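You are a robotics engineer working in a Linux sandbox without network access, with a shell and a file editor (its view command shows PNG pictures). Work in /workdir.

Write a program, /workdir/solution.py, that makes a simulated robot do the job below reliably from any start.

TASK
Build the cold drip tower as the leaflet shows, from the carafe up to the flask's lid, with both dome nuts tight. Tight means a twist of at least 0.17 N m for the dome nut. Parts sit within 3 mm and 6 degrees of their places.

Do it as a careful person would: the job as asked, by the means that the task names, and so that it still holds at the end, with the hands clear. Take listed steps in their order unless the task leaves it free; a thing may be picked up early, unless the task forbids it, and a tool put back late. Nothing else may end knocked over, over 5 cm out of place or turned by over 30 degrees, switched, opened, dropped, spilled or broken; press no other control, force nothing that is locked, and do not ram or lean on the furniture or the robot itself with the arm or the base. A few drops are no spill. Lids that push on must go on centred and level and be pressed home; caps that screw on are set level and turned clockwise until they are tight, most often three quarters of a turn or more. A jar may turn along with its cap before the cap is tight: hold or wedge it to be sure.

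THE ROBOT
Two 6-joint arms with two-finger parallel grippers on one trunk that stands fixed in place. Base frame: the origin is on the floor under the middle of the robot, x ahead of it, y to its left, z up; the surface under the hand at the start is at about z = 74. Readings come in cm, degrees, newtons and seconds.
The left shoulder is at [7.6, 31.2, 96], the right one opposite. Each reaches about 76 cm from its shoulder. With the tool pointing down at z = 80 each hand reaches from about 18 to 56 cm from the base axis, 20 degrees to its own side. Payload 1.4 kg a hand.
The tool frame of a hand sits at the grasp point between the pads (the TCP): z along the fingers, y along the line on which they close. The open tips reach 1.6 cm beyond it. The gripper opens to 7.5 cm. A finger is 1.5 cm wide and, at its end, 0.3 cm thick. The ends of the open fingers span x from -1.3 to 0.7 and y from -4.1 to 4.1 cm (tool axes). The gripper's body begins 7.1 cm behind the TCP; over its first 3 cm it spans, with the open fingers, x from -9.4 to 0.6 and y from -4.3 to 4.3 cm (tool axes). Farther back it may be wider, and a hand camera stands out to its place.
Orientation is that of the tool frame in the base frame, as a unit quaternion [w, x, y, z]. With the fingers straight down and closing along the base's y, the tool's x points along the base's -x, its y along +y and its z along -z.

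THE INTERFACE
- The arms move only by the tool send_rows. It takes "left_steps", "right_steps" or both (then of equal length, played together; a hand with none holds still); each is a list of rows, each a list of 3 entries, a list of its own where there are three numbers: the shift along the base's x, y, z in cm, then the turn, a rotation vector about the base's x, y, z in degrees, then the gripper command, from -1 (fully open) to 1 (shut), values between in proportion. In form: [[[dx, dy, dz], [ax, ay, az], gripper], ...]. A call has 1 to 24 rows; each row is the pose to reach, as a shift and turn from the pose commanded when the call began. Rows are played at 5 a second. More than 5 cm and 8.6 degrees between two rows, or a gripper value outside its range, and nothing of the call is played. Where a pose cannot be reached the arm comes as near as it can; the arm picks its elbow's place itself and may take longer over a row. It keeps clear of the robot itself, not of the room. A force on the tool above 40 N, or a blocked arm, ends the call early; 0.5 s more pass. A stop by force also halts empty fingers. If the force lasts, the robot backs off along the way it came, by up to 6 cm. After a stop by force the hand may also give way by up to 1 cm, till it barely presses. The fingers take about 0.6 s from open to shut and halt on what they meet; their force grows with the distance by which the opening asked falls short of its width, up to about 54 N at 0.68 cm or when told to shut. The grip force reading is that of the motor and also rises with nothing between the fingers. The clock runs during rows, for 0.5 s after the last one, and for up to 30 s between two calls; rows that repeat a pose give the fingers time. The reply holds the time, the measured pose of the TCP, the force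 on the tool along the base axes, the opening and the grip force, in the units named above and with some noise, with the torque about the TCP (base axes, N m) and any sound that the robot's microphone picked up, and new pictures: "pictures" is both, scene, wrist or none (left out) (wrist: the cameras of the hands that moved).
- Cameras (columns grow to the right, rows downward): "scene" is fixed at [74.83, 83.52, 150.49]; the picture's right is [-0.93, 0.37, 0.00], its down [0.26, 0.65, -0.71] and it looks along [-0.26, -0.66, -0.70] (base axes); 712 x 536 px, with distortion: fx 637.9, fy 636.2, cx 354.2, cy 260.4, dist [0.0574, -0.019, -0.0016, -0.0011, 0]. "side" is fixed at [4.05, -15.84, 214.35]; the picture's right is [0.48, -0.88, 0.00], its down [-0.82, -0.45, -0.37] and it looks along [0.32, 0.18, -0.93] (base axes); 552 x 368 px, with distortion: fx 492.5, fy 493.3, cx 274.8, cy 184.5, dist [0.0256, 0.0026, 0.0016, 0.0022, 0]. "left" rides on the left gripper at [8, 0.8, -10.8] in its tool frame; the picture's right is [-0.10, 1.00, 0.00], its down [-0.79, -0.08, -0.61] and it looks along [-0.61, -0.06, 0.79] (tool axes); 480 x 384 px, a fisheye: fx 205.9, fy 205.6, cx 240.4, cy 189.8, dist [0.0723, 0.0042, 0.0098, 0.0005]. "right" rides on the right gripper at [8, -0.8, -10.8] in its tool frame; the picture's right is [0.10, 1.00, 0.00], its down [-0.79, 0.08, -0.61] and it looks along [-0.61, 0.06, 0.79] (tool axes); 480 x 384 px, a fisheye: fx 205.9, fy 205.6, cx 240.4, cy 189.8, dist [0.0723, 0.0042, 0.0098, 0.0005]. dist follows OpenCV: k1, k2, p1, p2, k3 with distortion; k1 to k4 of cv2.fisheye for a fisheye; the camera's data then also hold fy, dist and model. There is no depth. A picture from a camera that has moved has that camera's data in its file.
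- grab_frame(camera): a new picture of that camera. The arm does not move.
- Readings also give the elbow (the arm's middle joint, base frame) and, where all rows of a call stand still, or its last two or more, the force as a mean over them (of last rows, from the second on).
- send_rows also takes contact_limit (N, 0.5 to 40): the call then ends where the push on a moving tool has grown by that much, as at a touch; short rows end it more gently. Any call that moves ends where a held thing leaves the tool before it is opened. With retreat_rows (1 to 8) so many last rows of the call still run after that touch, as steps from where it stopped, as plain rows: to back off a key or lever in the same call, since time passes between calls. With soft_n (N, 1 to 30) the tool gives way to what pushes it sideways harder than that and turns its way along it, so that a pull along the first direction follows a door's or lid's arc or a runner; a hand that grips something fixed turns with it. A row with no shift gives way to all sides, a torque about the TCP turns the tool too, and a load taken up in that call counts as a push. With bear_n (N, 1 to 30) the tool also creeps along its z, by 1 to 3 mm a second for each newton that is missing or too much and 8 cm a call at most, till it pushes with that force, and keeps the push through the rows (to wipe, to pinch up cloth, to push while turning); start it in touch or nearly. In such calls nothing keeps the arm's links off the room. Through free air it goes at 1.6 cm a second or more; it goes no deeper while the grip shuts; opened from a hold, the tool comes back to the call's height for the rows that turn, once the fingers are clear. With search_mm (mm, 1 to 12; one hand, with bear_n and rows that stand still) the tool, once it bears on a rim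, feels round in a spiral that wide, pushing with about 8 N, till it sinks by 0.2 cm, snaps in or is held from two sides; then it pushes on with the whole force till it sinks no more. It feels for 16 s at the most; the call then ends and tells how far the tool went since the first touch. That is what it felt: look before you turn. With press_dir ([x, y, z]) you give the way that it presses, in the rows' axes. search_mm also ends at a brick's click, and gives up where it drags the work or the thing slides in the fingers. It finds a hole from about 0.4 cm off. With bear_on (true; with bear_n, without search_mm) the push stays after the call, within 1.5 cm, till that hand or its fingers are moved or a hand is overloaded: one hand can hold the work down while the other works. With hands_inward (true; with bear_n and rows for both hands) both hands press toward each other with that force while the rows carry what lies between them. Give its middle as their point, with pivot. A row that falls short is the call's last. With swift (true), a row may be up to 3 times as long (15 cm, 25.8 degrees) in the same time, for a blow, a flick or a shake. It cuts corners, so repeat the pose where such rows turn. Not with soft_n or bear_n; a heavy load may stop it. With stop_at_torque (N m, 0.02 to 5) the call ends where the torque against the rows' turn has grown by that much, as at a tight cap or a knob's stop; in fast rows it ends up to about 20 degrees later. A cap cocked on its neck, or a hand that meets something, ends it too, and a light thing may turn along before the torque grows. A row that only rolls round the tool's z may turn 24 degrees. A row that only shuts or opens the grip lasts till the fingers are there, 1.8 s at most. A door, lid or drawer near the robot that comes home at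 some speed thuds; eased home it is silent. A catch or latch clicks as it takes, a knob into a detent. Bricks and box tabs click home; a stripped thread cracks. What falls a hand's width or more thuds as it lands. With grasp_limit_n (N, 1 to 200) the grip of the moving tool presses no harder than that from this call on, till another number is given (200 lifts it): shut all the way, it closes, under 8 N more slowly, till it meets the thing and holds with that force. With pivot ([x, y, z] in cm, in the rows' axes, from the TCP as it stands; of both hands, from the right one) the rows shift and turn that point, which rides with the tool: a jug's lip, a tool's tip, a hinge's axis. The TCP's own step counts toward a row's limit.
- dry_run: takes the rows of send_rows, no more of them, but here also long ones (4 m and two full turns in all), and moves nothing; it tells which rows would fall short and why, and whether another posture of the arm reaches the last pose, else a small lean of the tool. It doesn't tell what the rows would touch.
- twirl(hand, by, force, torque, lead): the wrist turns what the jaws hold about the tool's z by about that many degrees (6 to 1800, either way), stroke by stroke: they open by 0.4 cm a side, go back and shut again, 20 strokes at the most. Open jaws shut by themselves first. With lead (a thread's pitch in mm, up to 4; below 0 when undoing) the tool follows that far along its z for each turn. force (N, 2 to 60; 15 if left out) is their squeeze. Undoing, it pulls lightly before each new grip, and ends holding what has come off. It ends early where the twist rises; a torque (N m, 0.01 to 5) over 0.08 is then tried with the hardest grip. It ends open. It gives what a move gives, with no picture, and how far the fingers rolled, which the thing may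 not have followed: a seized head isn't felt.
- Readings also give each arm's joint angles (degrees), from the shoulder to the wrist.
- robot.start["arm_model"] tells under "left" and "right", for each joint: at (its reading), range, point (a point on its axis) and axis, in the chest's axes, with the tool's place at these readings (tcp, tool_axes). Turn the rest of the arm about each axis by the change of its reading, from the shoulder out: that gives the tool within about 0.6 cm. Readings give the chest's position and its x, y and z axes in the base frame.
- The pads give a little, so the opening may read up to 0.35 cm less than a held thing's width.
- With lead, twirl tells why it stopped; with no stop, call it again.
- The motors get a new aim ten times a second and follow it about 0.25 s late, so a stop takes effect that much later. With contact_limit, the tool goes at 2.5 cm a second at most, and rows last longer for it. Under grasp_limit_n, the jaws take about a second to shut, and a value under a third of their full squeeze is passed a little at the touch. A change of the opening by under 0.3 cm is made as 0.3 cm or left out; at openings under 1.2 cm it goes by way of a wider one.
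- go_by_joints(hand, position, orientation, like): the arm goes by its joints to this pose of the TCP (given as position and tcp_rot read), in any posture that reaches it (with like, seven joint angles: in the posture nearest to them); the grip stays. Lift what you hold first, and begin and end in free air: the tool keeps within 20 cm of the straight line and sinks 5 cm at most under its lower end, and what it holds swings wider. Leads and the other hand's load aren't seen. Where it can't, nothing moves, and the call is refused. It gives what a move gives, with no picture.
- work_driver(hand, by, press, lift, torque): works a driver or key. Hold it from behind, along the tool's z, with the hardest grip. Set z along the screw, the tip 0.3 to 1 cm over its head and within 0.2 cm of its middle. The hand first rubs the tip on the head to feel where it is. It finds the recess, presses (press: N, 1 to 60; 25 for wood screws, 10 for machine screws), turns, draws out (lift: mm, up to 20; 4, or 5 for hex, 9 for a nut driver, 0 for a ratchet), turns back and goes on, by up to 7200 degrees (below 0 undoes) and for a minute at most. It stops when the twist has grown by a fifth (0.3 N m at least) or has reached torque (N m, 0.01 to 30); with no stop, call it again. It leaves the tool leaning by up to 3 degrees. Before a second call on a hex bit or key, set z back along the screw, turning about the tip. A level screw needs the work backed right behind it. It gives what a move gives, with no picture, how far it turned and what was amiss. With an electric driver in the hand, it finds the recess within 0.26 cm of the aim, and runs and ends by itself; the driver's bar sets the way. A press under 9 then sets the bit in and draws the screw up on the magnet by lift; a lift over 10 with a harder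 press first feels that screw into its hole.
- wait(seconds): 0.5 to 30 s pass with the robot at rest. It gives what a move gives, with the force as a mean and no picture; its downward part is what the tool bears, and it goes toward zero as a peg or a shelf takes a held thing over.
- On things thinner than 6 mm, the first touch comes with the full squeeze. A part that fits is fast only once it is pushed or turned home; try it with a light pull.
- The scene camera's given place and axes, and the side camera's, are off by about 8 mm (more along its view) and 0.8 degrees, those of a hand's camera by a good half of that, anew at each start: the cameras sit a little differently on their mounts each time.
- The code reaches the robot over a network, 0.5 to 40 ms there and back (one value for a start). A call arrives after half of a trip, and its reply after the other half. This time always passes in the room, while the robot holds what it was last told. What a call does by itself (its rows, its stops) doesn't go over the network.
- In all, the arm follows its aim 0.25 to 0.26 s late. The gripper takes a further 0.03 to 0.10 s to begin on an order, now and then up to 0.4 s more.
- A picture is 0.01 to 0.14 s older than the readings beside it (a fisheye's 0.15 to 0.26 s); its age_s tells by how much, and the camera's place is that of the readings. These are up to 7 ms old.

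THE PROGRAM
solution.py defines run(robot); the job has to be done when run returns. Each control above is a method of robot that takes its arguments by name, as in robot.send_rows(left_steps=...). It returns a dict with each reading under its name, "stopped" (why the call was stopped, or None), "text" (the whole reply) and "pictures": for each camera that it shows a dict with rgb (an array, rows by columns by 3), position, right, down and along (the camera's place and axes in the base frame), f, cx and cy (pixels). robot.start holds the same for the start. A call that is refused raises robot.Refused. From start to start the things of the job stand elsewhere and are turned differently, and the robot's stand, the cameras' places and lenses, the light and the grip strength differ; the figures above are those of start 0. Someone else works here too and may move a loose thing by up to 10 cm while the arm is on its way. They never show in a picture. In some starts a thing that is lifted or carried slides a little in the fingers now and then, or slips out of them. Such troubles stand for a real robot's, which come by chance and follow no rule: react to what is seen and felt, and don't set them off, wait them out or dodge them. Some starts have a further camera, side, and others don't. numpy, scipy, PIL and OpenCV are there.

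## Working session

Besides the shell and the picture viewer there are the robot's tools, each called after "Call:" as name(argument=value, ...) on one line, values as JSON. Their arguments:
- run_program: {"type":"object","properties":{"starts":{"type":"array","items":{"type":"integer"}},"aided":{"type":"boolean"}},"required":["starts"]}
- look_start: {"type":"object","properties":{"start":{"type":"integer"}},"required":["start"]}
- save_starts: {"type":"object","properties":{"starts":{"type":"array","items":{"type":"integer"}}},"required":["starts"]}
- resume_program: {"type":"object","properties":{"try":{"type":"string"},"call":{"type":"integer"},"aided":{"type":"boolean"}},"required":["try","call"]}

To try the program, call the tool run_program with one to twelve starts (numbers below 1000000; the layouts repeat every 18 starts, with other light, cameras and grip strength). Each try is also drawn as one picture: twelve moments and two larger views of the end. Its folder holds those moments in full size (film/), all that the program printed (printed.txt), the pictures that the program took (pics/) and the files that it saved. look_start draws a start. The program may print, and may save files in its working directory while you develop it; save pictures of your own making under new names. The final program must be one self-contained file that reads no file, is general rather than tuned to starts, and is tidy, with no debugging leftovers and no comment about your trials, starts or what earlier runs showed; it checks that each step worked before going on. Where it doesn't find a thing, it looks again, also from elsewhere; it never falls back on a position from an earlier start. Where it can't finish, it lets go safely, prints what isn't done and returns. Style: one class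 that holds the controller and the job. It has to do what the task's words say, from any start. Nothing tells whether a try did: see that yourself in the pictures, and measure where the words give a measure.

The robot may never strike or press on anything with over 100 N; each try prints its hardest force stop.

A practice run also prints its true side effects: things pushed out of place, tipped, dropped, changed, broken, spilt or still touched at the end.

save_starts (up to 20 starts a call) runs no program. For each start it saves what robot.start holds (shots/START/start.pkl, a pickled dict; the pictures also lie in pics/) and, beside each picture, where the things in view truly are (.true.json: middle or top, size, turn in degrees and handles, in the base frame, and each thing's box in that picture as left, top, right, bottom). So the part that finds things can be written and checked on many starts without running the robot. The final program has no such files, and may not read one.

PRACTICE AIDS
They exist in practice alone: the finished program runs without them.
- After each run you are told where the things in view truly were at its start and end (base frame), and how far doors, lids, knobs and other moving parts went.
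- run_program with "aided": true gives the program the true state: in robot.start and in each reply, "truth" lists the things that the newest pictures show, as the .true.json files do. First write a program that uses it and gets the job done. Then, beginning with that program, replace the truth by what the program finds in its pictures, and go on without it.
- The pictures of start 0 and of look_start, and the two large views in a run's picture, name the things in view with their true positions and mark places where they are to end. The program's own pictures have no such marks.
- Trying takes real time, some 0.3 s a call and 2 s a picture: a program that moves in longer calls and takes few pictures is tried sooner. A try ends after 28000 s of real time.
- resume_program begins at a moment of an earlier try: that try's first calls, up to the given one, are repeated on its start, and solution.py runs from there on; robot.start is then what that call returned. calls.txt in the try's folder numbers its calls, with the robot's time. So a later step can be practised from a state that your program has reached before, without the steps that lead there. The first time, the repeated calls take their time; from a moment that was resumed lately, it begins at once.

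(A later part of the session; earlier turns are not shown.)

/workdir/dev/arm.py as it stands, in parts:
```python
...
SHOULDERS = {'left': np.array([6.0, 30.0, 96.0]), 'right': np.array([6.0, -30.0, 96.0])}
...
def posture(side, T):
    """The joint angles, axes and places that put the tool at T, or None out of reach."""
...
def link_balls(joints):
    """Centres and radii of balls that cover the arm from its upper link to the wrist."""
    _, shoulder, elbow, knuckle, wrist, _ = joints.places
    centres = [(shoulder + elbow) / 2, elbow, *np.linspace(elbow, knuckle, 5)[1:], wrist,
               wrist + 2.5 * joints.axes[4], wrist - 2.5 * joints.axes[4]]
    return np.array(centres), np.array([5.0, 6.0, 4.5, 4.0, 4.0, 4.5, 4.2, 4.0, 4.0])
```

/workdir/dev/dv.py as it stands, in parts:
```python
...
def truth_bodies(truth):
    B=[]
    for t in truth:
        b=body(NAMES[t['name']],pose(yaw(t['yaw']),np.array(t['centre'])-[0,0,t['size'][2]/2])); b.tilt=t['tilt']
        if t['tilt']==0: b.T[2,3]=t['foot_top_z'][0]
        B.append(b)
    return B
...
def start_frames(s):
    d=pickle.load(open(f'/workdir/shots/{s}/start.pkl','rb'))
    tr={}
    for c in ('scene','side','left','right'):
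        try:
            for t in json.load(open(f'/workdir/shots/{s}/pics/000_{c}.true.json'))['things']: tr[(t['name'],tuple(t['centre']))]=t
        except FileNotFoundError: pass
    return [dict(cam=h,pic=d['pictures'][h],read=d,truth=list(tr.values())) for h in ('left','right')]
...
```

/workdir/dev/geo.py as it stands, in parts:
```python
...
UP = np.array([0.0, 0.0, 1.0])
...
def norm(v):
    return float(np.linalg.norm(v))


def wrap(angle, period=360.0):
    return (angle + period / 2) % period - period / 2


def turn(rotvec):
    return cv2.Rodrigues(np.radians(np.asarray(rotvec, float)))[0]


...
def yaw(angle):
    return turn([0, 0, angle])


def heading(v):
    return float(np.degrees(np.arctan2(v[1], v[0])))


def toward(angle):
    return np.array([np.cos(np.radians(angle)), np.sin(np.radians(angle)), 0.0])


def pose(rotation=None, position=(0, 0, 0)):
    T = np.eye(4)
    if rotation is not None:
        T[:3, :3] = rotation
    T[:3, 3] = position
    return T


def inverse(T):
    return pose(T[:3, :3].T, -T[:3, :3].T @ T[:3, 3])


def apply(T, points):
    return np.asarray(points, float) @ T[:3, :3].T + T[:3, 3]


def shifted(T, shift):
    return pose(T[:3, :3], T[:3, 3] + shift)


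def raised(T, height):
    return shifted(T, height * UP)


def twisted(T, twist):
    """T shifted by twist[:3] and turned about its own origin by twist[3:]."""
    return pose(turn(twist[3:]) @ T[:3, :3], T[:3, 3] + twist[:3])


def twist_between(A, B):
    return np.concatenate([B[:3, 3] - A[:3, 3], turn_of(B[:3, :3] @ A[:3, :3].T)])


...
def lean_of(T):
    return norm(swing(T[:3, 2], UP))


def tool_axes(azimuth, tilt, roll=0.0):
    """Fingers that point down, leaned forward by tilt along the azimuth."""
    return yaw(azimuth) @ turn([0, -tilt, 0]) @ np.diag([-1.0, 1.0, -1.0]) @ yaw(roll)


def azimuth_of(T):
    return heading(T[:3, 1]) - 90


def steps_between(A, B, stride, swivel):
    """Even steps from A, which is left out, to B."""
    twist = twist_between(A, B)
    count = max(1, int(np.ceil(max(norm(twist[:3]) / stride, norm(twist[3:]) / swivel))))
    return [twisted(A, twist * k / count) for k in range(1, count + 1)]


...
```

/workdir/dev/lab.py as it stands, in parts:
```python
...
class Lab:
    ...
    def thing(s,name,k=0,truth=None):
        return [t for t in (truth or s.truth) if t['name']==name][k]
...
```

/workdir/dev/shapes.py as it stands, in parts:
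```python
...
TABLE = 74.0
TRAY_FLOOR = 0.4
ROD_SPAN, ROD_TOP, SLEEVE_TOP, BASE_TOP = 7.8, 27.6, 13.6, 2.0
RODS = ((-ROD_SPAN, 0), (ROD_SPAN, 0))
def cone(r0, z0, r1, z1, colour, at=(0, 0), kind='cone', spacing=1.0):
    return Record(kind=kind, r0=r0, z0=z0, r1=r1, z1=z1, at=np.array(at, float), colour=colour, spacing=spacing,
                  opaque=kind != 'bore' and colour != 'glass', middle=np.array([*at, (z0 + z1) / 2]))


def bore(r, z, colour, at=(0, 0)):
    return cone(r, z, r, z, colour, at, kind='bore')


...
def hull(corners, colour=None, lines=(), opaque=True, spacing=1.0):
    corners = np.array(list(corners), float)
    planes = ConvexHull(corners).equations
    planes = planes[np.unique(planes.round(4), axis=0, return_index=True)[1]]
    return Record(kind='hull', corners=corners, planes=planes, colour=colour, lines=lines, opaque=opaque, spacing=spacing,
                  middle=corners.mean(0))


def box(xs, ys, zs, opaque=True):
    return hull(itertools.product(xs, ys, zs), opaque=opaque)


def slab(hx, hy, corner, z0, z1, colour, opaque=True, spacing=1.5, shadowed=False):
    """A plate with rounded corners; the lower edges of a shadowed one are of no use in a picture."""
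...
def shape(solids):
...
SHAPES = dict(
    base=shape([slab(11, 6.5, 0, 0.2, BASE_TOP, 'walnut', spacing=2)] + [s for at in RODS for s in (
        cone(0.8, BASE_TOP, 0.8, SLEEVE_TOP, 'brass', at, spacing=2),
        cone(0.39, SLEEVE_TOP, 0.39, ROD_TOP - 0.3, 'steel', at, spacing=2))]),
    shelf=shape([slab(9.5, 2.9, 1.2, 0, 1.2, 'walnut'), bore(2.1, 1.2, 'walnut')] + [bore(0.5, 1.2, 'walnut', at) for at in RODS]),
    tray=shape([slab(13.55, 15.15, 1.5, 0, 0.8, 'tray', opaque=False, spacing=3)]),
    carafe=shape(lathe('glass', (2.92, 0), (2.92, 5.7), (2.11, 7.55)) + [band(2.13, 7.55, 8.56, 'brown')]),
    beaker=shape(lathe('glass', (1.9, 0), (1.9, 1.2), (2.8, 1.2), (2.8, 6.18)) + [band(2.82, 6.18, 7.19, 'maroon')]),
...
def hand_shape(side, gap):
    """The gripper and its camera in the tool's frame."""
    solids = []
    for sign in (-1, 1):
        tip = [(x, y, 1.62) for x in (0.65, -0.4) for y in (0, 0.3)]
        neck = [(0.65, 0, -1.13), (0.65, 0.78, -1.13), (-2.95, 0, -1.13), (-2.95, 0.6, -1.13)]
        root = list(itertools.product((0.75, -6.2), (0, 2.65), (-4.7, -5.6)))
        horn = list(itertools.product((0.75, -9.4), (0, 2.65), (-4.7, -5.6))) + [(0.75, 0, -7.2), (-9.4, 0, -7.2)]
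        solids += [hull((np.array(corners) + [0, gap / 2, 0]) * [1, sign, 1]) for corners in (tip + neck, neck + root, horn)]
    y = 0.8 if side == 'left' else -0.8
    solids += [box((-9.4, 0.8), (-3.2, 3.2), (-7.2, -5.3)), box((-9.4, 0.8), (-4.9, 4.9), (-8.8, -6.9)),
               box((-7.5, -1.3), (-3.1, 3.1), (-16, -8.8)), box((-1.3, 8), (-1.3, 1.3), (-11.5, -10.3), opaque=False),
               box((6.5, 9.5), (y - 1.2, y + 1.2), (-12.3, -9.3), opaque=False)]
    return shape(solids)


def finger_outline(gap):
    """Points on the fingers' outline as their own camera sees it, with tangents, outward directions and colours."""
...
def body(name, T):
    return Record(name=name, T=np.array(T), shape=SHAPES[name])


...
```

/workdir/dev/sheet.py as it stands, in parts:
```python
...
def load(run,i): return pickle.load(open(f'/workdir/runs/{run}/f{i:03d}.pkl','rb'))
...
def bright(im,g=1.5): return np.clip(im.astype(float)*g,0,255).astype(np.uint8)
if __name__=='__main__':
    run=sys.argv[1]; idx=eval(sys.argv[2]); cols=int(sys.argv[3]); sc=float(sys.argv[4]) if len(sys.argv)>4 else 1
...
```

```bash
cd /workdir/dev && python3 - <<'EOF'
s=open('shapes.py').read()
a=s.index("    base=shape(["); b=s.index("    carafe=shape(")
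s=s[:a]+'''    base=shape([slab(11, 6.5, 0, 0.3, BASE_TOP, 'walnut', spacing=2, shadowed=True), bore(3.0, BASE_TOP, 'walnut')] + [
        solid for at in RODS for solid in (cone(0.77, BASE_TOP, 0.77, SLEEVE_TOP, 'brass', at, spacing=2),
                                           cone(0.38, SLEEVE_TOP, 0.38, ROD_TOP - 0.25, 'steel', at, spacing=2),
                                           cone(0.38, ROD_TOP - 0.25, 0.2, ROD_TOP, 'steel', at, spacing=2))]),
    shelf=shape([slab(9.5, 2.89, 1.17, 0, 1.2, 'walnut'), bore(2.1, 1.2, 'walnut')] + [bore(0.5, 1.2, 'walnut', at) for at in RODS]),
    tray=shape([slab(13.5, 15.1, 1.3, 0, 0.85, 'tray', opaque=False, spacing=3, shadowed=True)]),
'''+s[b:]
s=s.replace("7.8, 27.6, 13.6, 2.0","7.8, 27.6, 13.5, 2.15")
s=s.replace('''    solids = []
    for sign in (-1, 1):
        tip = [(x, y, 1.62) for x in (0.65, -0.4) for y in (0, 0.3)]
        neck = [(0.65, 0, -1.13), (0.65, 0.78, -1.13), (-2.95, 0, -1.13), (-2.95, 0.6, -1.13)]
        root = list(itertools.product((0.75, -6.2), (0, 2.65), (-4.7, -5.6)))
        horn = list(itertools.product((0.75, -9.4), (0, 2.65), (-4.7, -5.6))) + [(0.75, 0, -7.2), (-9.4, 0, -7.2)]
        solids += [hull((np.array(corners) + [0, gap / 2, 0]) * [1, sign, 1]) for corners in (tip + neck, neck + root, horn)]
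''','''    tip = [(x, y, 1.62) for x in (0.65, -0.4) for y in (0, 0.3)]
    neck = [(0.65, 0, -1.13), (0.65, 0.78, -1.13), (-2.95, 0, -1.13), (-2.95, 0.6, -1.13)]
    root = list(itertools.product((0.75, -6.2), (0, 2.65), (-4.7, -5.6)))
    horn = list(itertools.product((0.75, -9.4), (0, 2.65), (-4.7, -5.6))) + [(0.75, 0, -7.2), (-9.4, 0, -7.2)]
    solids = [hull((np.array(corners) + [0, gap / 2, 0]) * [1, sign, 1])
              for corners in (tip + neck, neck + root, horn) for sign in (-1, 1)]
''')
s=s.replace('''    return shape(solids)


def finger_outline''','''    hand = shape(solids)
    most = max(len(solid.planes) for solid in solids)
    hand.planes = np.array([np.resize(solid.planes, (most, 4)) for solid in solids])
    hand.corners = np.vstack([solid.corners for solid in solids])
    hand.owners = np.concatenate([np.full(len(solid.corners), i) for i, solid in enumerate(solids)])
    return hand


def finger_outline''')
s=s.replace("return Record(name=name, T=np.array(T), shape=SHAPES[name])","return Record(name=name, T=np.array(T), shape=SHAPES[name], holder=None, grip=None, slot=None)")
open('shapes.py','w').write(s)
EOF
cat > plan.py <<'EOF'
from geo import *
from arm import *
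from shapes import *

# ---------------------------------------------------------------- clearances and routes

# The room that each solid of a hand (tips, shanks, roots, body, camera), the arm and a held thing need for close work.
ROOM_NEEDED = np.array([0.25, 0.25, 0.4, 0.4, 0.6, 0.6, 0.7, 0.7, 0.9, 0.9, 0.9, 1.2, 0.5])
MARGIN_NEEDED = 3.0
ROUTE_GAP = 2.5
STAND = box((-40, 17.5), (-45, 45), (0, 87))


def room_round(tray):
    """The robot's stand, and the leaflet and the wall that border on the right-hand tray."""
    frame = pose(yaw(wrap(heading(tray.T[:3, 1]), 90)), tray.T[:3, 3])
    leaflet = [(x, y, z) for x, z in ((19, 0), (26, 40), (50, 0), (50, 40)) for y in (-35, 23)]
    wall = itertools.product((-80, 80), (-60, -25), (-74, 120))
    return [STAND, hull(apply(frame, leaflet)), hull(apply(frame, list(wall)))]


def balls_of(things, swell=0.0):
    return np.vstack([np.zeros((0, 4))] + [np.c_[apply(t.T, t.shape.balls[:, :3]), t.shape.balls[:, 3] + swell] for t in things])


def arm_balls(side, T, gap):
    """Balls that stand for an arm and its hand as the other arm's obstacle."""
    hand = hand_shape(side, round(gap))
    points = np.vstack([hand.corners, hand.balls[::5, :3]])
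    balls = [np.c_[apply(T, points), np.full(len(points), 1.5)]]
    joints = posture(side, T)
    if joints is not None:
        centres, radii = link_balls(joints)
        balls.append(np.c_[centres, radii + 1])
    return np.vstack(balls)


def depth_in(planes, points):
    """About how far each point lies outside a convex solid, or outside each of a stack of them."""
    return (planes[..., :3] @ points.T + planes[..., 3:]).max(-2)


def clearances(side, T, gap, balls, room, load=None):
    """How far each solid of the hand, the arm and the load are from all obstacles, and the joints from their limits."""
    joints = posture(side, T)
    gaps = np.full(len(ROOM_NEEDED), 9.0)
    if joints is None or joints.margin < 0:
        return -gaps, -90.0
    hand = hand_shape(side, round(gap, 1))
    local = apply(inverse(T), balls[:, :3])
    near = (np.abs(local - hand.middle) < np.array([13, 10, 13]) + balls[:, 3:]).all(1)
    if near.any():
        gaps[:-2] = (depth_in(hand.planes, local[near]) - balls[near, 3]).min(1)
    corners = apply(T, hand.corners)
    centres, radii = link_balls(joints)
    free = np.min([corners[:, 2] - TABLE - TRAY_FLOOR] + [depth_in(solid.planes, corners) for solid in room], 0)
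    np.minimum.at(gaps, hand.owners, free)
    gaps[-2] = min([(depth_in(solid.planes, centres[2:]) - radii[2:]).min() for solid in room] + [9.0])
    if len(balls):
        gaps[-2] = min(gaps[-2], ((cdist(centres, balls[:, :3]) - balls[:, 3]).min(1) - radii).min())
    if load is not None:
        outer, corners = load.shape.outer, apply(T @ load.grip, load.shape.outer.corners)
        gaps[-1] = min([corners[:, 2].min() - TABLE - TRAY_FLOOR] + [depth_in(solid.planes, corners).min() for solid in room])
        if len(balls):
            gaps[-1] = min(gaps[-1], (depth_in(outer.planes, apply(inverse(load.grip), local)) - balls[:, 3]).min())
    return gaps, joints.margin


def ease(side, stations, balls, room):
    """How comfortable the worst of these (pose, finger gap) pairs is: 1 will just do, 3 is plenty."""
    worst = 3.0
    for T, gap in stations:
        gaps, margin = clearances(side, T, gap, balls, room)
        worst = min(worst, (gaps / ROOM_NEEDED).min(), margin / MARGIN_NEEDED)
        if worst < 0:
            break
    return worst


def pose_distance(A, B):
    return norm(A[:3, 3] - B[:3, 3]) + 8 * norm(A[:3, :3] - B[:3, :3])


def find_route(start, goal, room_at, random):
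    """Poses that lead from the start to the goal in straight legs; room_at gives a pose's clearance and joint margin."""
    ends = [(T, *room_at(T)) for T in (start, goal)]

    def fits(T):
        gap, margin = room_at(T)
        return (gap >= min([ROUTE_GAP] + [g - 0.15 + 0.25 * max(norm(T[:3, 3] - E[:3, 3]) - 1, 0) for E, g, _ in ends])
                and margin >= min([MARGIN_NEEDED] + [m - 0.5 for _, _, m in ends if m > 0]))

    def free(A, B):
        steps = steps_between(A, B, 1.5, 5)[:-1]
        return all(fits(T) for T in steps[2::5] + steps)

    if free(start, goal):
        return [goal]
    trees = [[start]], [[goal]]
    whole = twist_between(start, goal)
    for attempt in range(900):
        T = twisted(start, whole * np.clip(random.uniform(-0.4, 1.4), 0, 1))
        spread = random.uniform(0.2, 1 + attempt / 150)
        step = random.standard_normal(5) * [7, 7, 6, 18, 12] * spread
        T = pose(yaw(step[3]) @ T[:3, :3] @ turn([0, step[4], 0]), T[:3, 3] + step[:3] + spread * np.array([-2, 0, 4]))
        if not fits(T):
            continue
        joined = []
        for tree in trees:
            nearest = sorted(tree, key=lambda branch: pose_distance(branch[-1], T))[:2]
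            joined.append(next((branch + [T] for branch in tree[:1] + nearest if free(branch[-1], T)), None))
            tree += [joined[-1]] if joined[-1] else []
        if all(joined):
            path, route = joined[0] + joined[1][-2::-1], []
            while len(path) > 1:
                path = path[next(k for k in range(len(path) - 1, 0, -1) if k == 1 or free(path[0], path[k])):]
                route.append(path[0])
            return route
    return None


def eased_steps(poses, stride):
    """Rows along a path that slow down at its ends and corners."""
    rows = []
    for A, B in zip(poses, poses[1:]):
        twist = twist_between(A, B)
        length = max(norm(twist[:3]), norm(twist[3:]) * stride / 7.5)
        count = max(1, int(np.ceil(1.35 * length / stride)))
        t = np.arange(1, count + 1) / count
        rows += [twisted(A, twist * s) for s in t - 0.35 * np.sin(2 * np.pi * t) / (2 * np.pi) * (1 + np.cos(2 * np.pi * t) / 2)]
    return rows


# ---------------------------------------------------------------- how each part is handled


def handling(width, heights, depth, tilts, squeeze, entry, rise=1.0, slack=1.4, press=0.0):
    """The fingers meet a part at one of these heights, this far beyond the TCP, where it is so wide, and lean by one of
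    the tilts. It first touches its seat when it is entry short of it, and is left by opening by slack and rising."""
    return Record(width=width, heights=heights, depth=depth, tilts=tilts, squeeze=squeeze, entry=entry, rise=rise,
                  slack=slack, press=press)


HANDLING = dict(
    carafe=handling(5.84, (4.6,), 0.3, (45, 40, 52, 33), 20, 0.45),
    collar=handling(5.0, (1.6,), 0.9, (36, 42, 30, 24), 20, 0.9),
    shelf=handling(2.4, (0.6,), 0.55, (35, 40, 28), 40, 14.1, rise=3.0, slack=-1.6),
    beaker=handling(5.6, (5.0,), 0.3, (45, 40, 52, 33), 20, 1.2),
    filter=handling(1.38, (4.0,), 0.9, (28, 34, 22), 20, 5.7, rise=3.5, slack=0.6),
    dish=handling(5.8, (1.35,), 1.0, (36, 42, 30, 24), 20, 0.65),
    spacer=handling(1.58, (7.5, 6.0), 0.3, (45, 52, 38, 60), 15, 12.9),
    nut=handling(2.4, (0.95,), 1.1, (36, 42, 30), 20, 1.1),
    valve=handling(4.96, (3.1,), 0.6, (40, 46, 33), 25, 2.17),
    seal=handling(4.42, (1.8,), 0.9, (38, 44, 32), 8, 1.46),
    flask=handling(5.78, (6.5, 5.0), 0.3, (48, 55, 42), 25, 2.75),
    lid=handling(1.56, (2.3,), 0.6, (44, 49, 38), 25, 0.65))


def grasp_frame(name, height, tilt):
    """The tool's pose in a part's frame, coming from the part's -x."""
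    axes = tool_axes(0, tilt)
    return pose(axes, height * UP - HANDLING[name].depth * axes[:, 2])


def spins_of(thing):
    return np.arange(0, 360, 7.5) if thing.shape.round else (90, -90)


def opening_for(name):
    how = HANDLING[name]
    return how.width + how.slack if how.slack < 0 else min(7.5, how.width + 2.2)


def standoff(thing, grasp):
    """The pose above a grasp from which the fingertips just clear the thing."""
    top = apply(thing.T, thing.shape.outer.corners)[:, 2].max()
    return raised(grasp, top + 2.8 - grasp[2, 3])


def leaving(thing, T):
    """The poses by which a hand withdraws from a part that it has let go."""
    up = raised(T, HANDLING[thing.name].rise)
    return [up, shifted(up, -(min(thing.shape.radius, 3) + 2.5) * toward(azimuth_of(T)))]


def pick_stations(thing, grasp):
    gap = opening_for(thing.name)
    above = standoff(thing, grasp)
    return [(grasp, gap), (raised(grasp, (above[2, 3] - grasp[2, 3]) / 2), gap), (above, gap), (raised(grasp, 4.5), gap)]


def seat_stations(thing, T, entry):
    how = HANDLING[thing.name]
    heights = np.linspace(0, entry + 2, 2 + int(entry / 3))
    opened = min(7.5, how.width + how.slack)
    return [(T, opened)] + [(raised(T, h), how.width) for h in heights[::-1]] + [(A, opened) for A in leaving(thing, T)]


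def best_pose(side, candidates, stations_of, balls, room):
    """The most comfortable of these tool poses, with a liking for those that point away from the shoulder."""
    best = -9.0, None
    aside = [abs(wrap(azimuth_of(T) - heading(T[:3, 3] - SHOULDERS[side]))) + 90 * abs(T[2, 1]) for T in candidates]
    for k in np.argsort(aside):
        if aside[k] < 110 and 3 - aside[k] / 90 > best[0]:
            score = ease(side, stations_of(candidates[k]), balls, room)
            if score - aside[k] / 90 * min(1, max(score - 1, 0.1)) > best[0]:
                best = score - aside[k] / 90 * min(1, max(score - 1, 0.1)), candidates[k]
    return best


def seat_pose(side, thing, grip, place, entry, balls, room):
    """The best pose of the tool that puts a thing, which it holds at this grip, in its place."""
    spins = spins_of(thing) if thing.shape.round else (0, 180)
    candidates = [place @ pose(yaw(spin)) @ inverse(grip) for spin in spins]
    return best_pose(side, candidates, lambda T: seat_stations(thing, T, entry), balls, room)


def plan_transfer(thing, place, entry, balls, room):
    """The arm and the grasp that suit both the thing where it lies and its place."""
    how, best = HANDLING[thing.name], Record(score=-9.0)
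    for rank, (tilt, height) in enumerate(itertools.product(how.tilts, how.heights)):
        frame = grasp_frame(thing.name, height, tilt)
        for side in SHOULDERS:
            grasps = [thing.T @ pose(yaw(spin)) @ frame for spin in spins_of(thing)]
            picking, grasp = best_pose(side, grasps, lambda T: pick_stations(thing, T), balls, room)
            if picking - 0.12 * rank > best.score:
                seating, _ = seat_pose(side, thing, inverse(grasp) @ thing.T, place, entry, balls, room)
                score = min(picking, seating) + 0.1 * max(picking, seating) - 0.3 - 0.12 * rank
                if score > best.score:
                    best = Record(score=score, worst=min(picking, seating), side=side, grasp=inverse(thing.T) @ grasp)
    return best
EOF
cat > world.py <<'EOF'
from dv import *
from plan import *
def layout(s):
    B=truth_bodies(start_frames(s)[0]['truth'])
    v=[b for b in B if b.name=='valve'][0]; f=[b for b in B if b.name=='filter'][0]
    def tray(b,off):
        R=yaw(wrap(heading(b.T[:3,0]),180) ); R=R if R[0,1]>0 else R@yaw(180)
        return body('tray',pose(R,(b.T[:3,3]+R@[0,off,0])*[1,1,0]+[0,0,74]))
    for b in B:
        if b.shape.round: b.T0=b.T.copy()
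    tr=[tray(f,0),tray(v,7.3)]
    for b in B:
        if b.shape.round: b.T[:3,:3]=np.eye(3)
    return B,tr
SEQ=[('carafe',0,1.75),('collar',0,9.44),('shelf',0,13.5),('beaker',0,13.5),('filter',0,15.0),('dish',0,20.04),('spacer',1,14.7),('spacer',-1,14.7),('shelf',0,25.2),('nut',1,26.4),('nut',-1,26.4),('valve',0,24.23),('seal',0,26.77),('flask',0,26.27),('lid',0,35.12)]
def feas(s,baseT=None,show=True):
    B,tr=layout(s); room=room_round(tr[1]); base=[b for b in B if b.name=='base'][0]
    if baseT is not None: base.T=baseT
    done=[];out=[]
    for nm,x,z in SEQ:
        place=base.T@pose(None,[7.8*x,0,z]); entry=HANDLING[nm].entry if z!=25.2 else 2.4
        c=[b for b in B if b.name==nm and not any(b is d for d in done)]
        P=[(plan_transfer(b,place,entry,balls_of([o for o in B if o is not b]),room),b) for b in c]
        p,b=max(P,key=lambda p:p[0].score); b.T=place; done.append(b)
        out.append((nm,getattr(p,'side','-')[0],getattr(p,'worst',-9),lean_of(p.grasp@pose(turn([180,0,0]))) if hasattr(p,'grasp') else 0))
    if show: print('%2d'%s,' '.join(f'{n[:3]}:{h}{t:.0f}{"*" if w<.9 else " "}{w:4.1f}' for n,h,w,t in out))
    return out
if __name__=='__main__':
    for s in range(18):
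        t=time.time()
        try: feas(s)
        except Exception as e: print(s,repr(e))
    print(time.time()-t)
EOF
OMP_NUM_THREADS=1 python3 world.py
```

```text
 0 car:l45  1.0 col:l36  1.1 she:-0*-9.0 bea:l45  1.1 fil:l28* 0.4 dis:l36* 0.2 spa:l60  1.0 spa:r52* 0.9 she:-0*-9.0 nut:-0*-9.0 nut:l42* 0.5 val:l40* 0.8 sea:l38*-0.6 fla:l48  3.0 lid:l49  1.8
 1 car:l45  1.0 col:l36  1.1 she:r35  1.7 bea:l45  1.1 fil:l28* 0.7 dis:l36* 0.2 spa:r52  1.0 spa:l45  1.0 she:r35  1.8 nut:l36* 0.6 nut:r36* 0.6 val:l40* 0.8 sea:l38*-0.6 fla:l48  3.0 lid:l44  2.5
 2 car:l45  1.2 col:l36  1.3 she:l35* 0.3 bea:l45  1.9 fil:l22  1.3 dis:l36* 0.2 spa:l45  1.0 spa:l52  1.0 she:l40*-0.2 nut:l36* 0.6 nut:l36* 0.6 val:r40* 0.8 sea:l38*-0.5 fla:l48  3.0 lid:r49  1.6
 3 car:l45* 0.3 col:l42*-0.1 she:-0*-9.0 bea:l52* 0.3 fil:-0*-9.0 dis:-0*-9.0 spa:-0*-9.0 spa:r60  1.0 she:-0*-9.0 nut:-0*-9.0 nut:-0*-9.0 val:-0*-9.0 sea:-0*-9.0 fla:-0*-9.0 lid:-0*-9.0
 4 car:l45  1.2 col:l36  1.3 she:r40  1.1 bea:l45  1.8 fil:l22  1.2 dis:l36* 0.1 spa:l45  1.0 spa:r45  1.0 she:r40  1.0 nut:l36* 0.6 nut:r36* 0.5 val:r40* 0.9 sea:l38*-0.6 fla:l48  3.0 lid:l38  2.1
 5 car:l45  1.2 col:l36  1.3 she:l40  1.0 bea:l45  1.8 fil:l22  1.2 dis:l36* 0.1 spa:l45  1.0 spa:l45  1.0 she:-0*-9.0 nut:l36* 0.6 nut:l36* 0.6 val:l40* 0.7 sea:l38*-0.6 fla:l48  3.0 lid:l44  1.0
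 6 car:l45  1.2 col:l36  1.3 she:-0*-9.0 bea:l45  1.8 fil:l22  1.2 dis:l36* 0.1 spa:r45  1.0 spa:l60  1.0 she:-0*-9.0 nut:l36* 0.6 nut:l36* 0.6 val:l40* 0.6 sea:l38*-0.6 fla:l48  3.0 lid:l44  3.0
 7 car:l45* 0.2 col:l42*-0.2 she:-0*-9.0 bea:l52* 0.3 fil:-0*-9.0 dis:l42* 0.2 spa:l45  1.0 spa:-0*-9.0 she:-0*-9.0 nut:l36* 0.6 nut:-0*-9.0 val:-0*-9.0 sea:-0*-9.0 fla:-0*-9.0 lid:-0*-9.0
 8 car:l45  1.3 col:l36  1.3 she:-0*-9.0 bea:l45  2.0 fil:l22  1.4 dis:l36* 0.1 spa:r45  1.0 spa:l52  1.0 she:-0*-9.0 nut:l36* 0.6 nut:l36* 0.6 val:l40* 0.8 sea:l38*-0.5 fla:l48  3.0 lid:l44  2.1
 9 car:l45  1.3 col:l36  1.3 she:l40  1.0 bea:l45  2.1 fil:l22  1.4 dis:l36* 0.1 spa:r45  1.0 spa:l45  1.0 she:-0*-9.0 nut:l36* 0.6 nut:l36* 0.6 val:l40* 0.8 sea:l38*-0.5 fla:l48  3.0 lid:l44  2.2
10 car:l45  1.1 col:l36  1.1 she:-0*-9.0 bea:l45  1.3 fil:l22  1.1 dis:l36* 0.1 spa:r45  1.0 spa:r60* 0.4 she:-0*-9.0 nut:r36* 0.6 nut:-0*-9.0 val:l46* 0.8 sea:l38*-0.5 fla:l48  3.0 lid:l44  3.0
11 car:l45  1.2 col:l36  1.2 she:-0*-9.0 bea:l45  1.6 fil:l28* 0.8 dis:l36* 0.1 spa:l52  1.0 spa:r45  1.0 she:-0*-9.0 nut:l42* 0.5 nut:r36* 0.6 val:r40* 0.8 sea:l38*-0.5 fla:l48  3.0 lid:l49  1.8
12 car:l45  1.3 col:l36  1.3 she:-0*-9.0 bea:l45  2.1 fil:l22  1.4 dis:l36* 0.1 spa:r45  1.0 spa:r52  1.0 she:-0*-9.0 nut:l36* 0.6 nut:l42* 0.5 val:l40* 0.8 sea:l38*-0.5 fla:l48  3.0 lid:r44  3.0
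13 car:l45  1.2 col:l36  1.3 she:-0*-9.0 bea:l45  1.9 fil:l22  1.2 dis:l36* 0.1 spa:l45  1.0 spa:r52  1.0 she:-0*-9.0 nut:l36* 0.6 nut:l42* 0.5 val:l40* 0.6 sea:l38*-0.6 fla:l48  3.0 lid:l44  3.0
14 car:l40  1.0 col:l36  1.1 she:r35  1.6 bea:l45  1.1 fil:l22  1.1 dis:l36* 0.2 spa:l45  1.0 spa:l45  1.0 she:r35*-1.1 nut:l36* 0.6 nut:l36* 0.6 val:l40* 0.8 sea:l38*-0.5 fla:l48  3.0 lid:l44  1.2
15 car:l45  1.1 col:l36  1.2 she:l35  1.3 bea:l45  1.4 fil:l22  1.1 dis:l36* 0.1 spa:l45  1.0 spa:l45  1.0 she:r40  1.5 nut:l36* 0.6 nut:l36* 0.6 val:l40* 0.8 sea:l38*-0.5 fla:l48  3.0 lid:l44  1.1
16 car:l45  1.0 col:l36  1.1 she:r35  1.6 bea:l45  1.3 fil:l22  1.1 dis:l36* 0.2 spa:l45  1.0 spa:r45  1.0 she:r35* 0.4 nut:l42* 0.4 nut:l36*-1.1 val:l40* 0.8 sea:l38*-0.5 fla:l48  3.0 lid:r49  1.7
17 car:l45  1.2 col:l42  1.3 she:-0*-9.0 bea:l45  1.8 fil:-0*-9.0 dis:r42* 0.2 spa:r52*-0.3 spa:r45  1.0 she:-0*-9.0 nut:-0*-9.0 nut:r36* 0.6 val:r46* 0.8 sea:-0*-9.0 fla:-0*-9.0 lid:-0*-9.0
1.3918726444244385
```

```bash
cd /workdir/dev && python3 - <<'EOF'
s=open('plan.py').read()
a=s.index("def handling("); b=s.index("def opening_for")
s=s[:a]+'''def handling(width, heights, tilts, squeeze, entry, rise=1.0, slack=1.4, short=0.0, press=0.0):
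    """The fingertips reach down to one of these heights on a part, where it is so wide, and lean by one of the tilts.

    The part first touches its seat when it is entry above it. The fingers bring it to within short, open by slack and rise."""
    return Record(width=width, heights=heights, tilts=tilts, squeeze=squeeze, entry=entry, rise=rise, slack=slack,
                  short=short, press=press)


HANDLING = dict(
    carafe=handling(5.84, (3.2,), (45, 40, 52, 33), 20, 0.45),
    collar=handling(5.0, (0.7,), (36, 42, 30, 24), 20, 0.9),
    shelf=handling(2.4, (-0.6,), (33, 40, 26), 40, 14.1, rise=3.0, slack=-1.6),
    beaker=handling(5.6, (3.6,), (45, 40, 52, 33), 20, 1.2),
    filter=handling(1.38, (3.2,), (26, 32, 20), 20, 5.7, rise=3.5, slack=0.6),
    dish=handling(5.8, (0.7,), (36, 42, 30, 24), 20, 0.65, short=0.25),
    spacer=handling(1.58, (6.0, 4.5), (45, 52, 38, 60), 15, 12.9),
    nut=handling(2.4, (0.35,), (36, 42, 30), 20, 1.1),
    valve=handling(4.96, (2.5,), (40, 46, 33), 25, 2.17),
    seal=handling(4.42, (1.35,), (38, 44, 32), 8, 1.46, short=0.45),
    flask=handling(5.78, (5.0, 3.6), (48, 55, 42), 25, 2.75),
    lid=handling(1.56, (1.8,), (44, 49, 38), 25, 0.65))
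FINGERTIP = np.array([0.65, 0, 1.62])
SPINS = [pose(yaw(angle)) for angle in np.arange(0, 360, 7.5)]


def grasp_frame(name, height, tilt):
    """The tool's pose in a part's frame, coming from the part's -x."""
    axes = tool_axes(0, tilt)
    return pose(axes, [0.45 if name == 'shelf' else 0.1, 0, height] - axes @ FINGERTIP)


'''+s[b:]
a=s.index("def seat_stations")
s=s[:a]+'''def seat_stations(thing, T, entry):
    how = HANDLING[thing.name]
    T, opened = raised(T, how.short), min(7.5, how.width + how.slack)
    heights = np.linspace(entry + 2 - how.short, 0, 2 + int(entry / 3))
    return [(T, opened)] + [(raised(T, h), how.width) for h in heights] + [(A, opened) for A in leaving(thing, T)]


def best_pose(side, candidates, stations_of, balls, room):
    """The most comfortable of these tool poses, with a liking for those that point away from the shoulder."""
    best = -9.0, None
    aside = [abs(wrap(azimuth_of(T) - heading(T[:3, 3] - SHOULDERS[side]))) / 90 + abs(T[2, 1]) for T in candidates]
    for k in np.argsort(aside):
        if aside[k] < 1.2 and 3 - aside[k] > best[0]:
            score = ease(side, stations_of(candidates[k]), balls, room)
            score -= aside[k] * np.clip(score - 1, 0.1, 1)
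            best = max(best, (score, candidates[k]), key=lambda pair: pair[0])
    return best


def seat_pose(side, thing, grip, place, entry, balls, room):
    """The best pose of the tool that puts a thing, which it holds at this grip, in its place."""
    candidates = [place @ spin @ inverse(grip) for spin in (SPINS if thing.shape.round else SPINS[::24])]
    return best_pose(side, candidates, lambda T: seat_stations(thing, T, entry), balls, room)


def plan_transfer(thing, place, entry, balls, room):
    """The arm and the grasp that suit both the thing where it lies and its place."""
    how, best = HANDLING[thing.name], Record(score=-9.0, worst=-9.0)
    for rank, (tilt, height) in enumerate(itertools.product(how.tilts, how.heights)):
        grasps = [thing.T @ spin @ grasp_frame(thing.name, height, tilt) for spin in SPINS]
        for side, choice in itertools.product(SHOULDERS, [grasps] if thing.shape.round else [[T] for T in grasps]):
            picking, grasp = best_pose(side, choice, lambda T: pick_stations(thing, T), balls, room)
            if picking - 0.1 * rank > best.score:
                seating, _ = seat_pose(side, thing, inverse(grasp) @ thing.T, place, entry, balls, room)
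                score = min(picking, seating) + 0.1 * max(picking, seating) - 0.3 - 0.1 * rank
                if score > best.score:
                    best = Record(score=score, worst=min(picking, seating), side=side, grasp=inverse(thing.T) @ grasp)
    return best
'''
s=s.replace("np.array([0.25, 0.25, 0.4,","np.array([0.15, 0.15, 0.35,").replace("0.35, 0.4, 0.6","0.35, 0.35, 0.6")
open('plan.py','w').write(s)
EOF
grep -n ROOM_NEEDED plan.py | head -1; OMP_NUM_THREADS=1 python3 world.py
```

```text
8:ROOM_NEEDED = np.array([0.15, 0.15, 0.35, 0.35, 0.6, 0.6, 0.7, 0.7, 0.9, 0.9, 0.9, 1.2, 0.5])
 0 car:l45  1.0 col:l36  1.4 she:r40*-1.6 bea:l45  1.1 fil:l32* 0.4 dis:l36  1.3 spa:l60  1.2 spa:r52  1.2 she:-0*-9.0 nut:-0*-9.0 nut:l42  2.1 val:l40  2.4 sea:l38  2.0 fla:l48  3.0 lid:l49  2.5
 1 car:l45  1.0 col:l36  1.3 she:r40  1.3 bea:l45  1.1 fil:l26  1.1 dis:l36  1.2 spa:r52  1.2 spa:l45  1.2 she:r40  2.8 nut:l42  2.3 nut:r36  2.0 val:l40  2.4 sea:l38  2.1 fla:l48  3.0 lid:l44  2.5
 2 car:l45  1.2 col:l36  2.1 she:r40  1.5 bea:l45  1.9 fil:l20  2.1 dis:l36  1.8 spa:l45  1.2 spa:l52  1.2 she:l33  2.4 nut:l42  1.4 nut:l36* 0.6 val:l40  2.3 sea:l38  1.2 fla:l48  3.0 lid:r49  2.0
 3 car:l45* 0.3 col:l42*-0.2 she:-0*-9.0 bea:l52* 0.3 fil:-0*-9.0 dis:-0*-9.0 spa:l60*-0.2 spa:r60  1.2 she:-0*-9.0 nut:-0*-9.0 nut:-0*-9.0 val:-0*-9.0 sea:-0*-9.0 fla:-0*-9.0 lid:-0*-9.0
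 4 car:l45  1.2 col:l36  2.0 she:r33  1.9 bea:l45  1.8 fil:l20  2.0 dis:l36  1.6 spa:l45  1.2 spa:r45  1.2 she:r40  1.9 nut:l36  2.3 nut:l42  1.6 val:l40  2.3 sea:l38  2.0 fla:l48  3.0 lid:r49  2.4
 5 car:l45  1.2 col:l36  2.0 she:l33  1.5 bea:l45  1.8 fil:l20  2.0 dis:l42  1.6 spa:l45  1.2 spa:l45  1.2 she:r40  2.5 nut:l36  1.6 nut:l42  1.1 val:l40  2.3 sea:l44  1.8 fla:l48  3.0 lid:l44  1.0
 6 car:l45  1.2 col:l36  2.0 she:r40*-0.3 bea:l45  1.8 fil:l26  1.3 dis:l36  1.6 spa:r45  1.2 spa:l52  1.2 she:-0*-9.0 nut:r36  2.3 nut:l36  2.1 val:l40  2.3 sea:l38  2.1 fla:l48  3.0 lid:l44  3.0
 7 car:l45* 0.2 col:l42*-0.2 she:-0*-9.0 bea:l52* 0.3 fil:-0*-9.0 dis:l42  1.3 spa:l45  1.2 spa:-0*-9.0 she:-0*-9.0 nut:l36  2.3 nut:-0*-9.0 val:-0*-9.0 sea:-0*-9.0 fla:l55  2.4 lid:-0*-9.0
 8 car:l45  1.3 col:l36  2.2 she:l40  1.4 bea:l45  2.0 fil:l20  1.9 dis:l36  1.7 spa:l45  1.2 spa:l52  1.2 she:r40  1.3 nut:l36  2.3 nut:l36  1.9 val:l40  2.3 sea:l38  2.2 fla:l48  3.0 lid:l44  2.1
 9 car:l45  1.2 col:l36  2.2 she:l33  2.2 bea:l45  2.1 fil:l20  1.9 dis:l36  1.7 spa:r45  1.2 spa:l45  1.2 she:r40  2.5 nut:l36  2.3 nut:l30  2.2 val:r40  2.7 sea:l38  2.2 fla:l48  3.0 lid:l44  2.2
10 car:l45  1.1 col:l36  1.5 she:r33*-0.2 bea:l45  1.3 fil:l26  1.2 dis:l36  1.3 spa:r45  1.2 spa:r60* 0.7 she:-0*-9.0 nut:r36  2.3 nut:-0*-9.0 val:l46  2.7 sea:l38  2.2 fla:l48  3.0 lid:l44  3.0
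11 car:l45  1.2 col:l36  1.8 she:r40  1.2 bea:l45  1.6 fil:l32  1.3 dis:l36  1.4 spa:l52  1.2 spa:r45  1.2 she:l33*-1.3 nut:-0*-9.0 nut:r36  2.3 val:r40  2.2 sea:l38  2.3 fla:l48  3.0 lid:l49  2.5
12 car:l45  1.3 col:l36  2.2 she:r40  1.6 bea:l45  2.1 fil:l20  1.9 dis:l36  1.7 spa:r45  1.2 spa:r52  1.2 she:r33  2.5 nut:l36  2.3 nut:l42  1.5 val:r40  2.6 sea:l38  2.1 fla:l48  3.0 lid:r44  3.0
13 car:l45  1.2 col:l36  2.0 she:r40*-0.6 bea:l45  1.8 fil:l26  1.4 dis:l36  1.7 spa:l45  1.2 spa:r52  1.2 she:-0*-9.0 nut:l36  2.3 nut:l42  2.0 val:l40  2.4 sea:l38  2.0 fla:l48  3.0 lid:l44  3.0
14 car:l40  1.0 col:l36  1.3 she:r33  1.8 bea:l45  1.1 fil:l20  1.3 dis:l42  1.3 spa:l45  1.2 spa:r45  1.2 she:l33*-1.3 nut:l36  1.1 nut:l42  1.2 val:l40  2.8 sea:l44  1.9 fla:l48  3.0 lid:l38  1.7
15 car:l45  1.1 col:l36  1.6 she:r33  1.6 bea:l45  1.4 fil:l20  1.6 dis:l36  1.3 spa:l45  1.2 spa:l45  1.2 she:r40  2.5 nut:l42  1.2 nut:l36  0.9 val:l40  2.6 sea:l44  1.7 fla:l48  3.0 lid:l44  1.2
16 car:l45  1.0 col:l36  1.5 she:r33  2.8 bea:l45  1.3 fil:l26  1.2 dis:r42  1.7 spa:l45  1.2 spa:r45  1.2 she:r33  2.5 nut:l42* 0.5 nut:l36*-1.3 val:l40  2.7 sea:l38  1.0 fla:l48  3.0 lid:r49  2.3
17 car:l45  1.2 col:l42  2.0 she:r33*-0.1 bea:l45  1.8 fil:-0*-9.0 dis:-0*-9.0 spa:r52*-0.4 spa:r45  1.2 she:-0*-9.0 nut:-0*-9.0 nut:r36  2.3 val:-0*-9.0 sea:-0*-9.0 fla:-0*-9.0 lid:-0*-9.0
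1.5139122009277344
```

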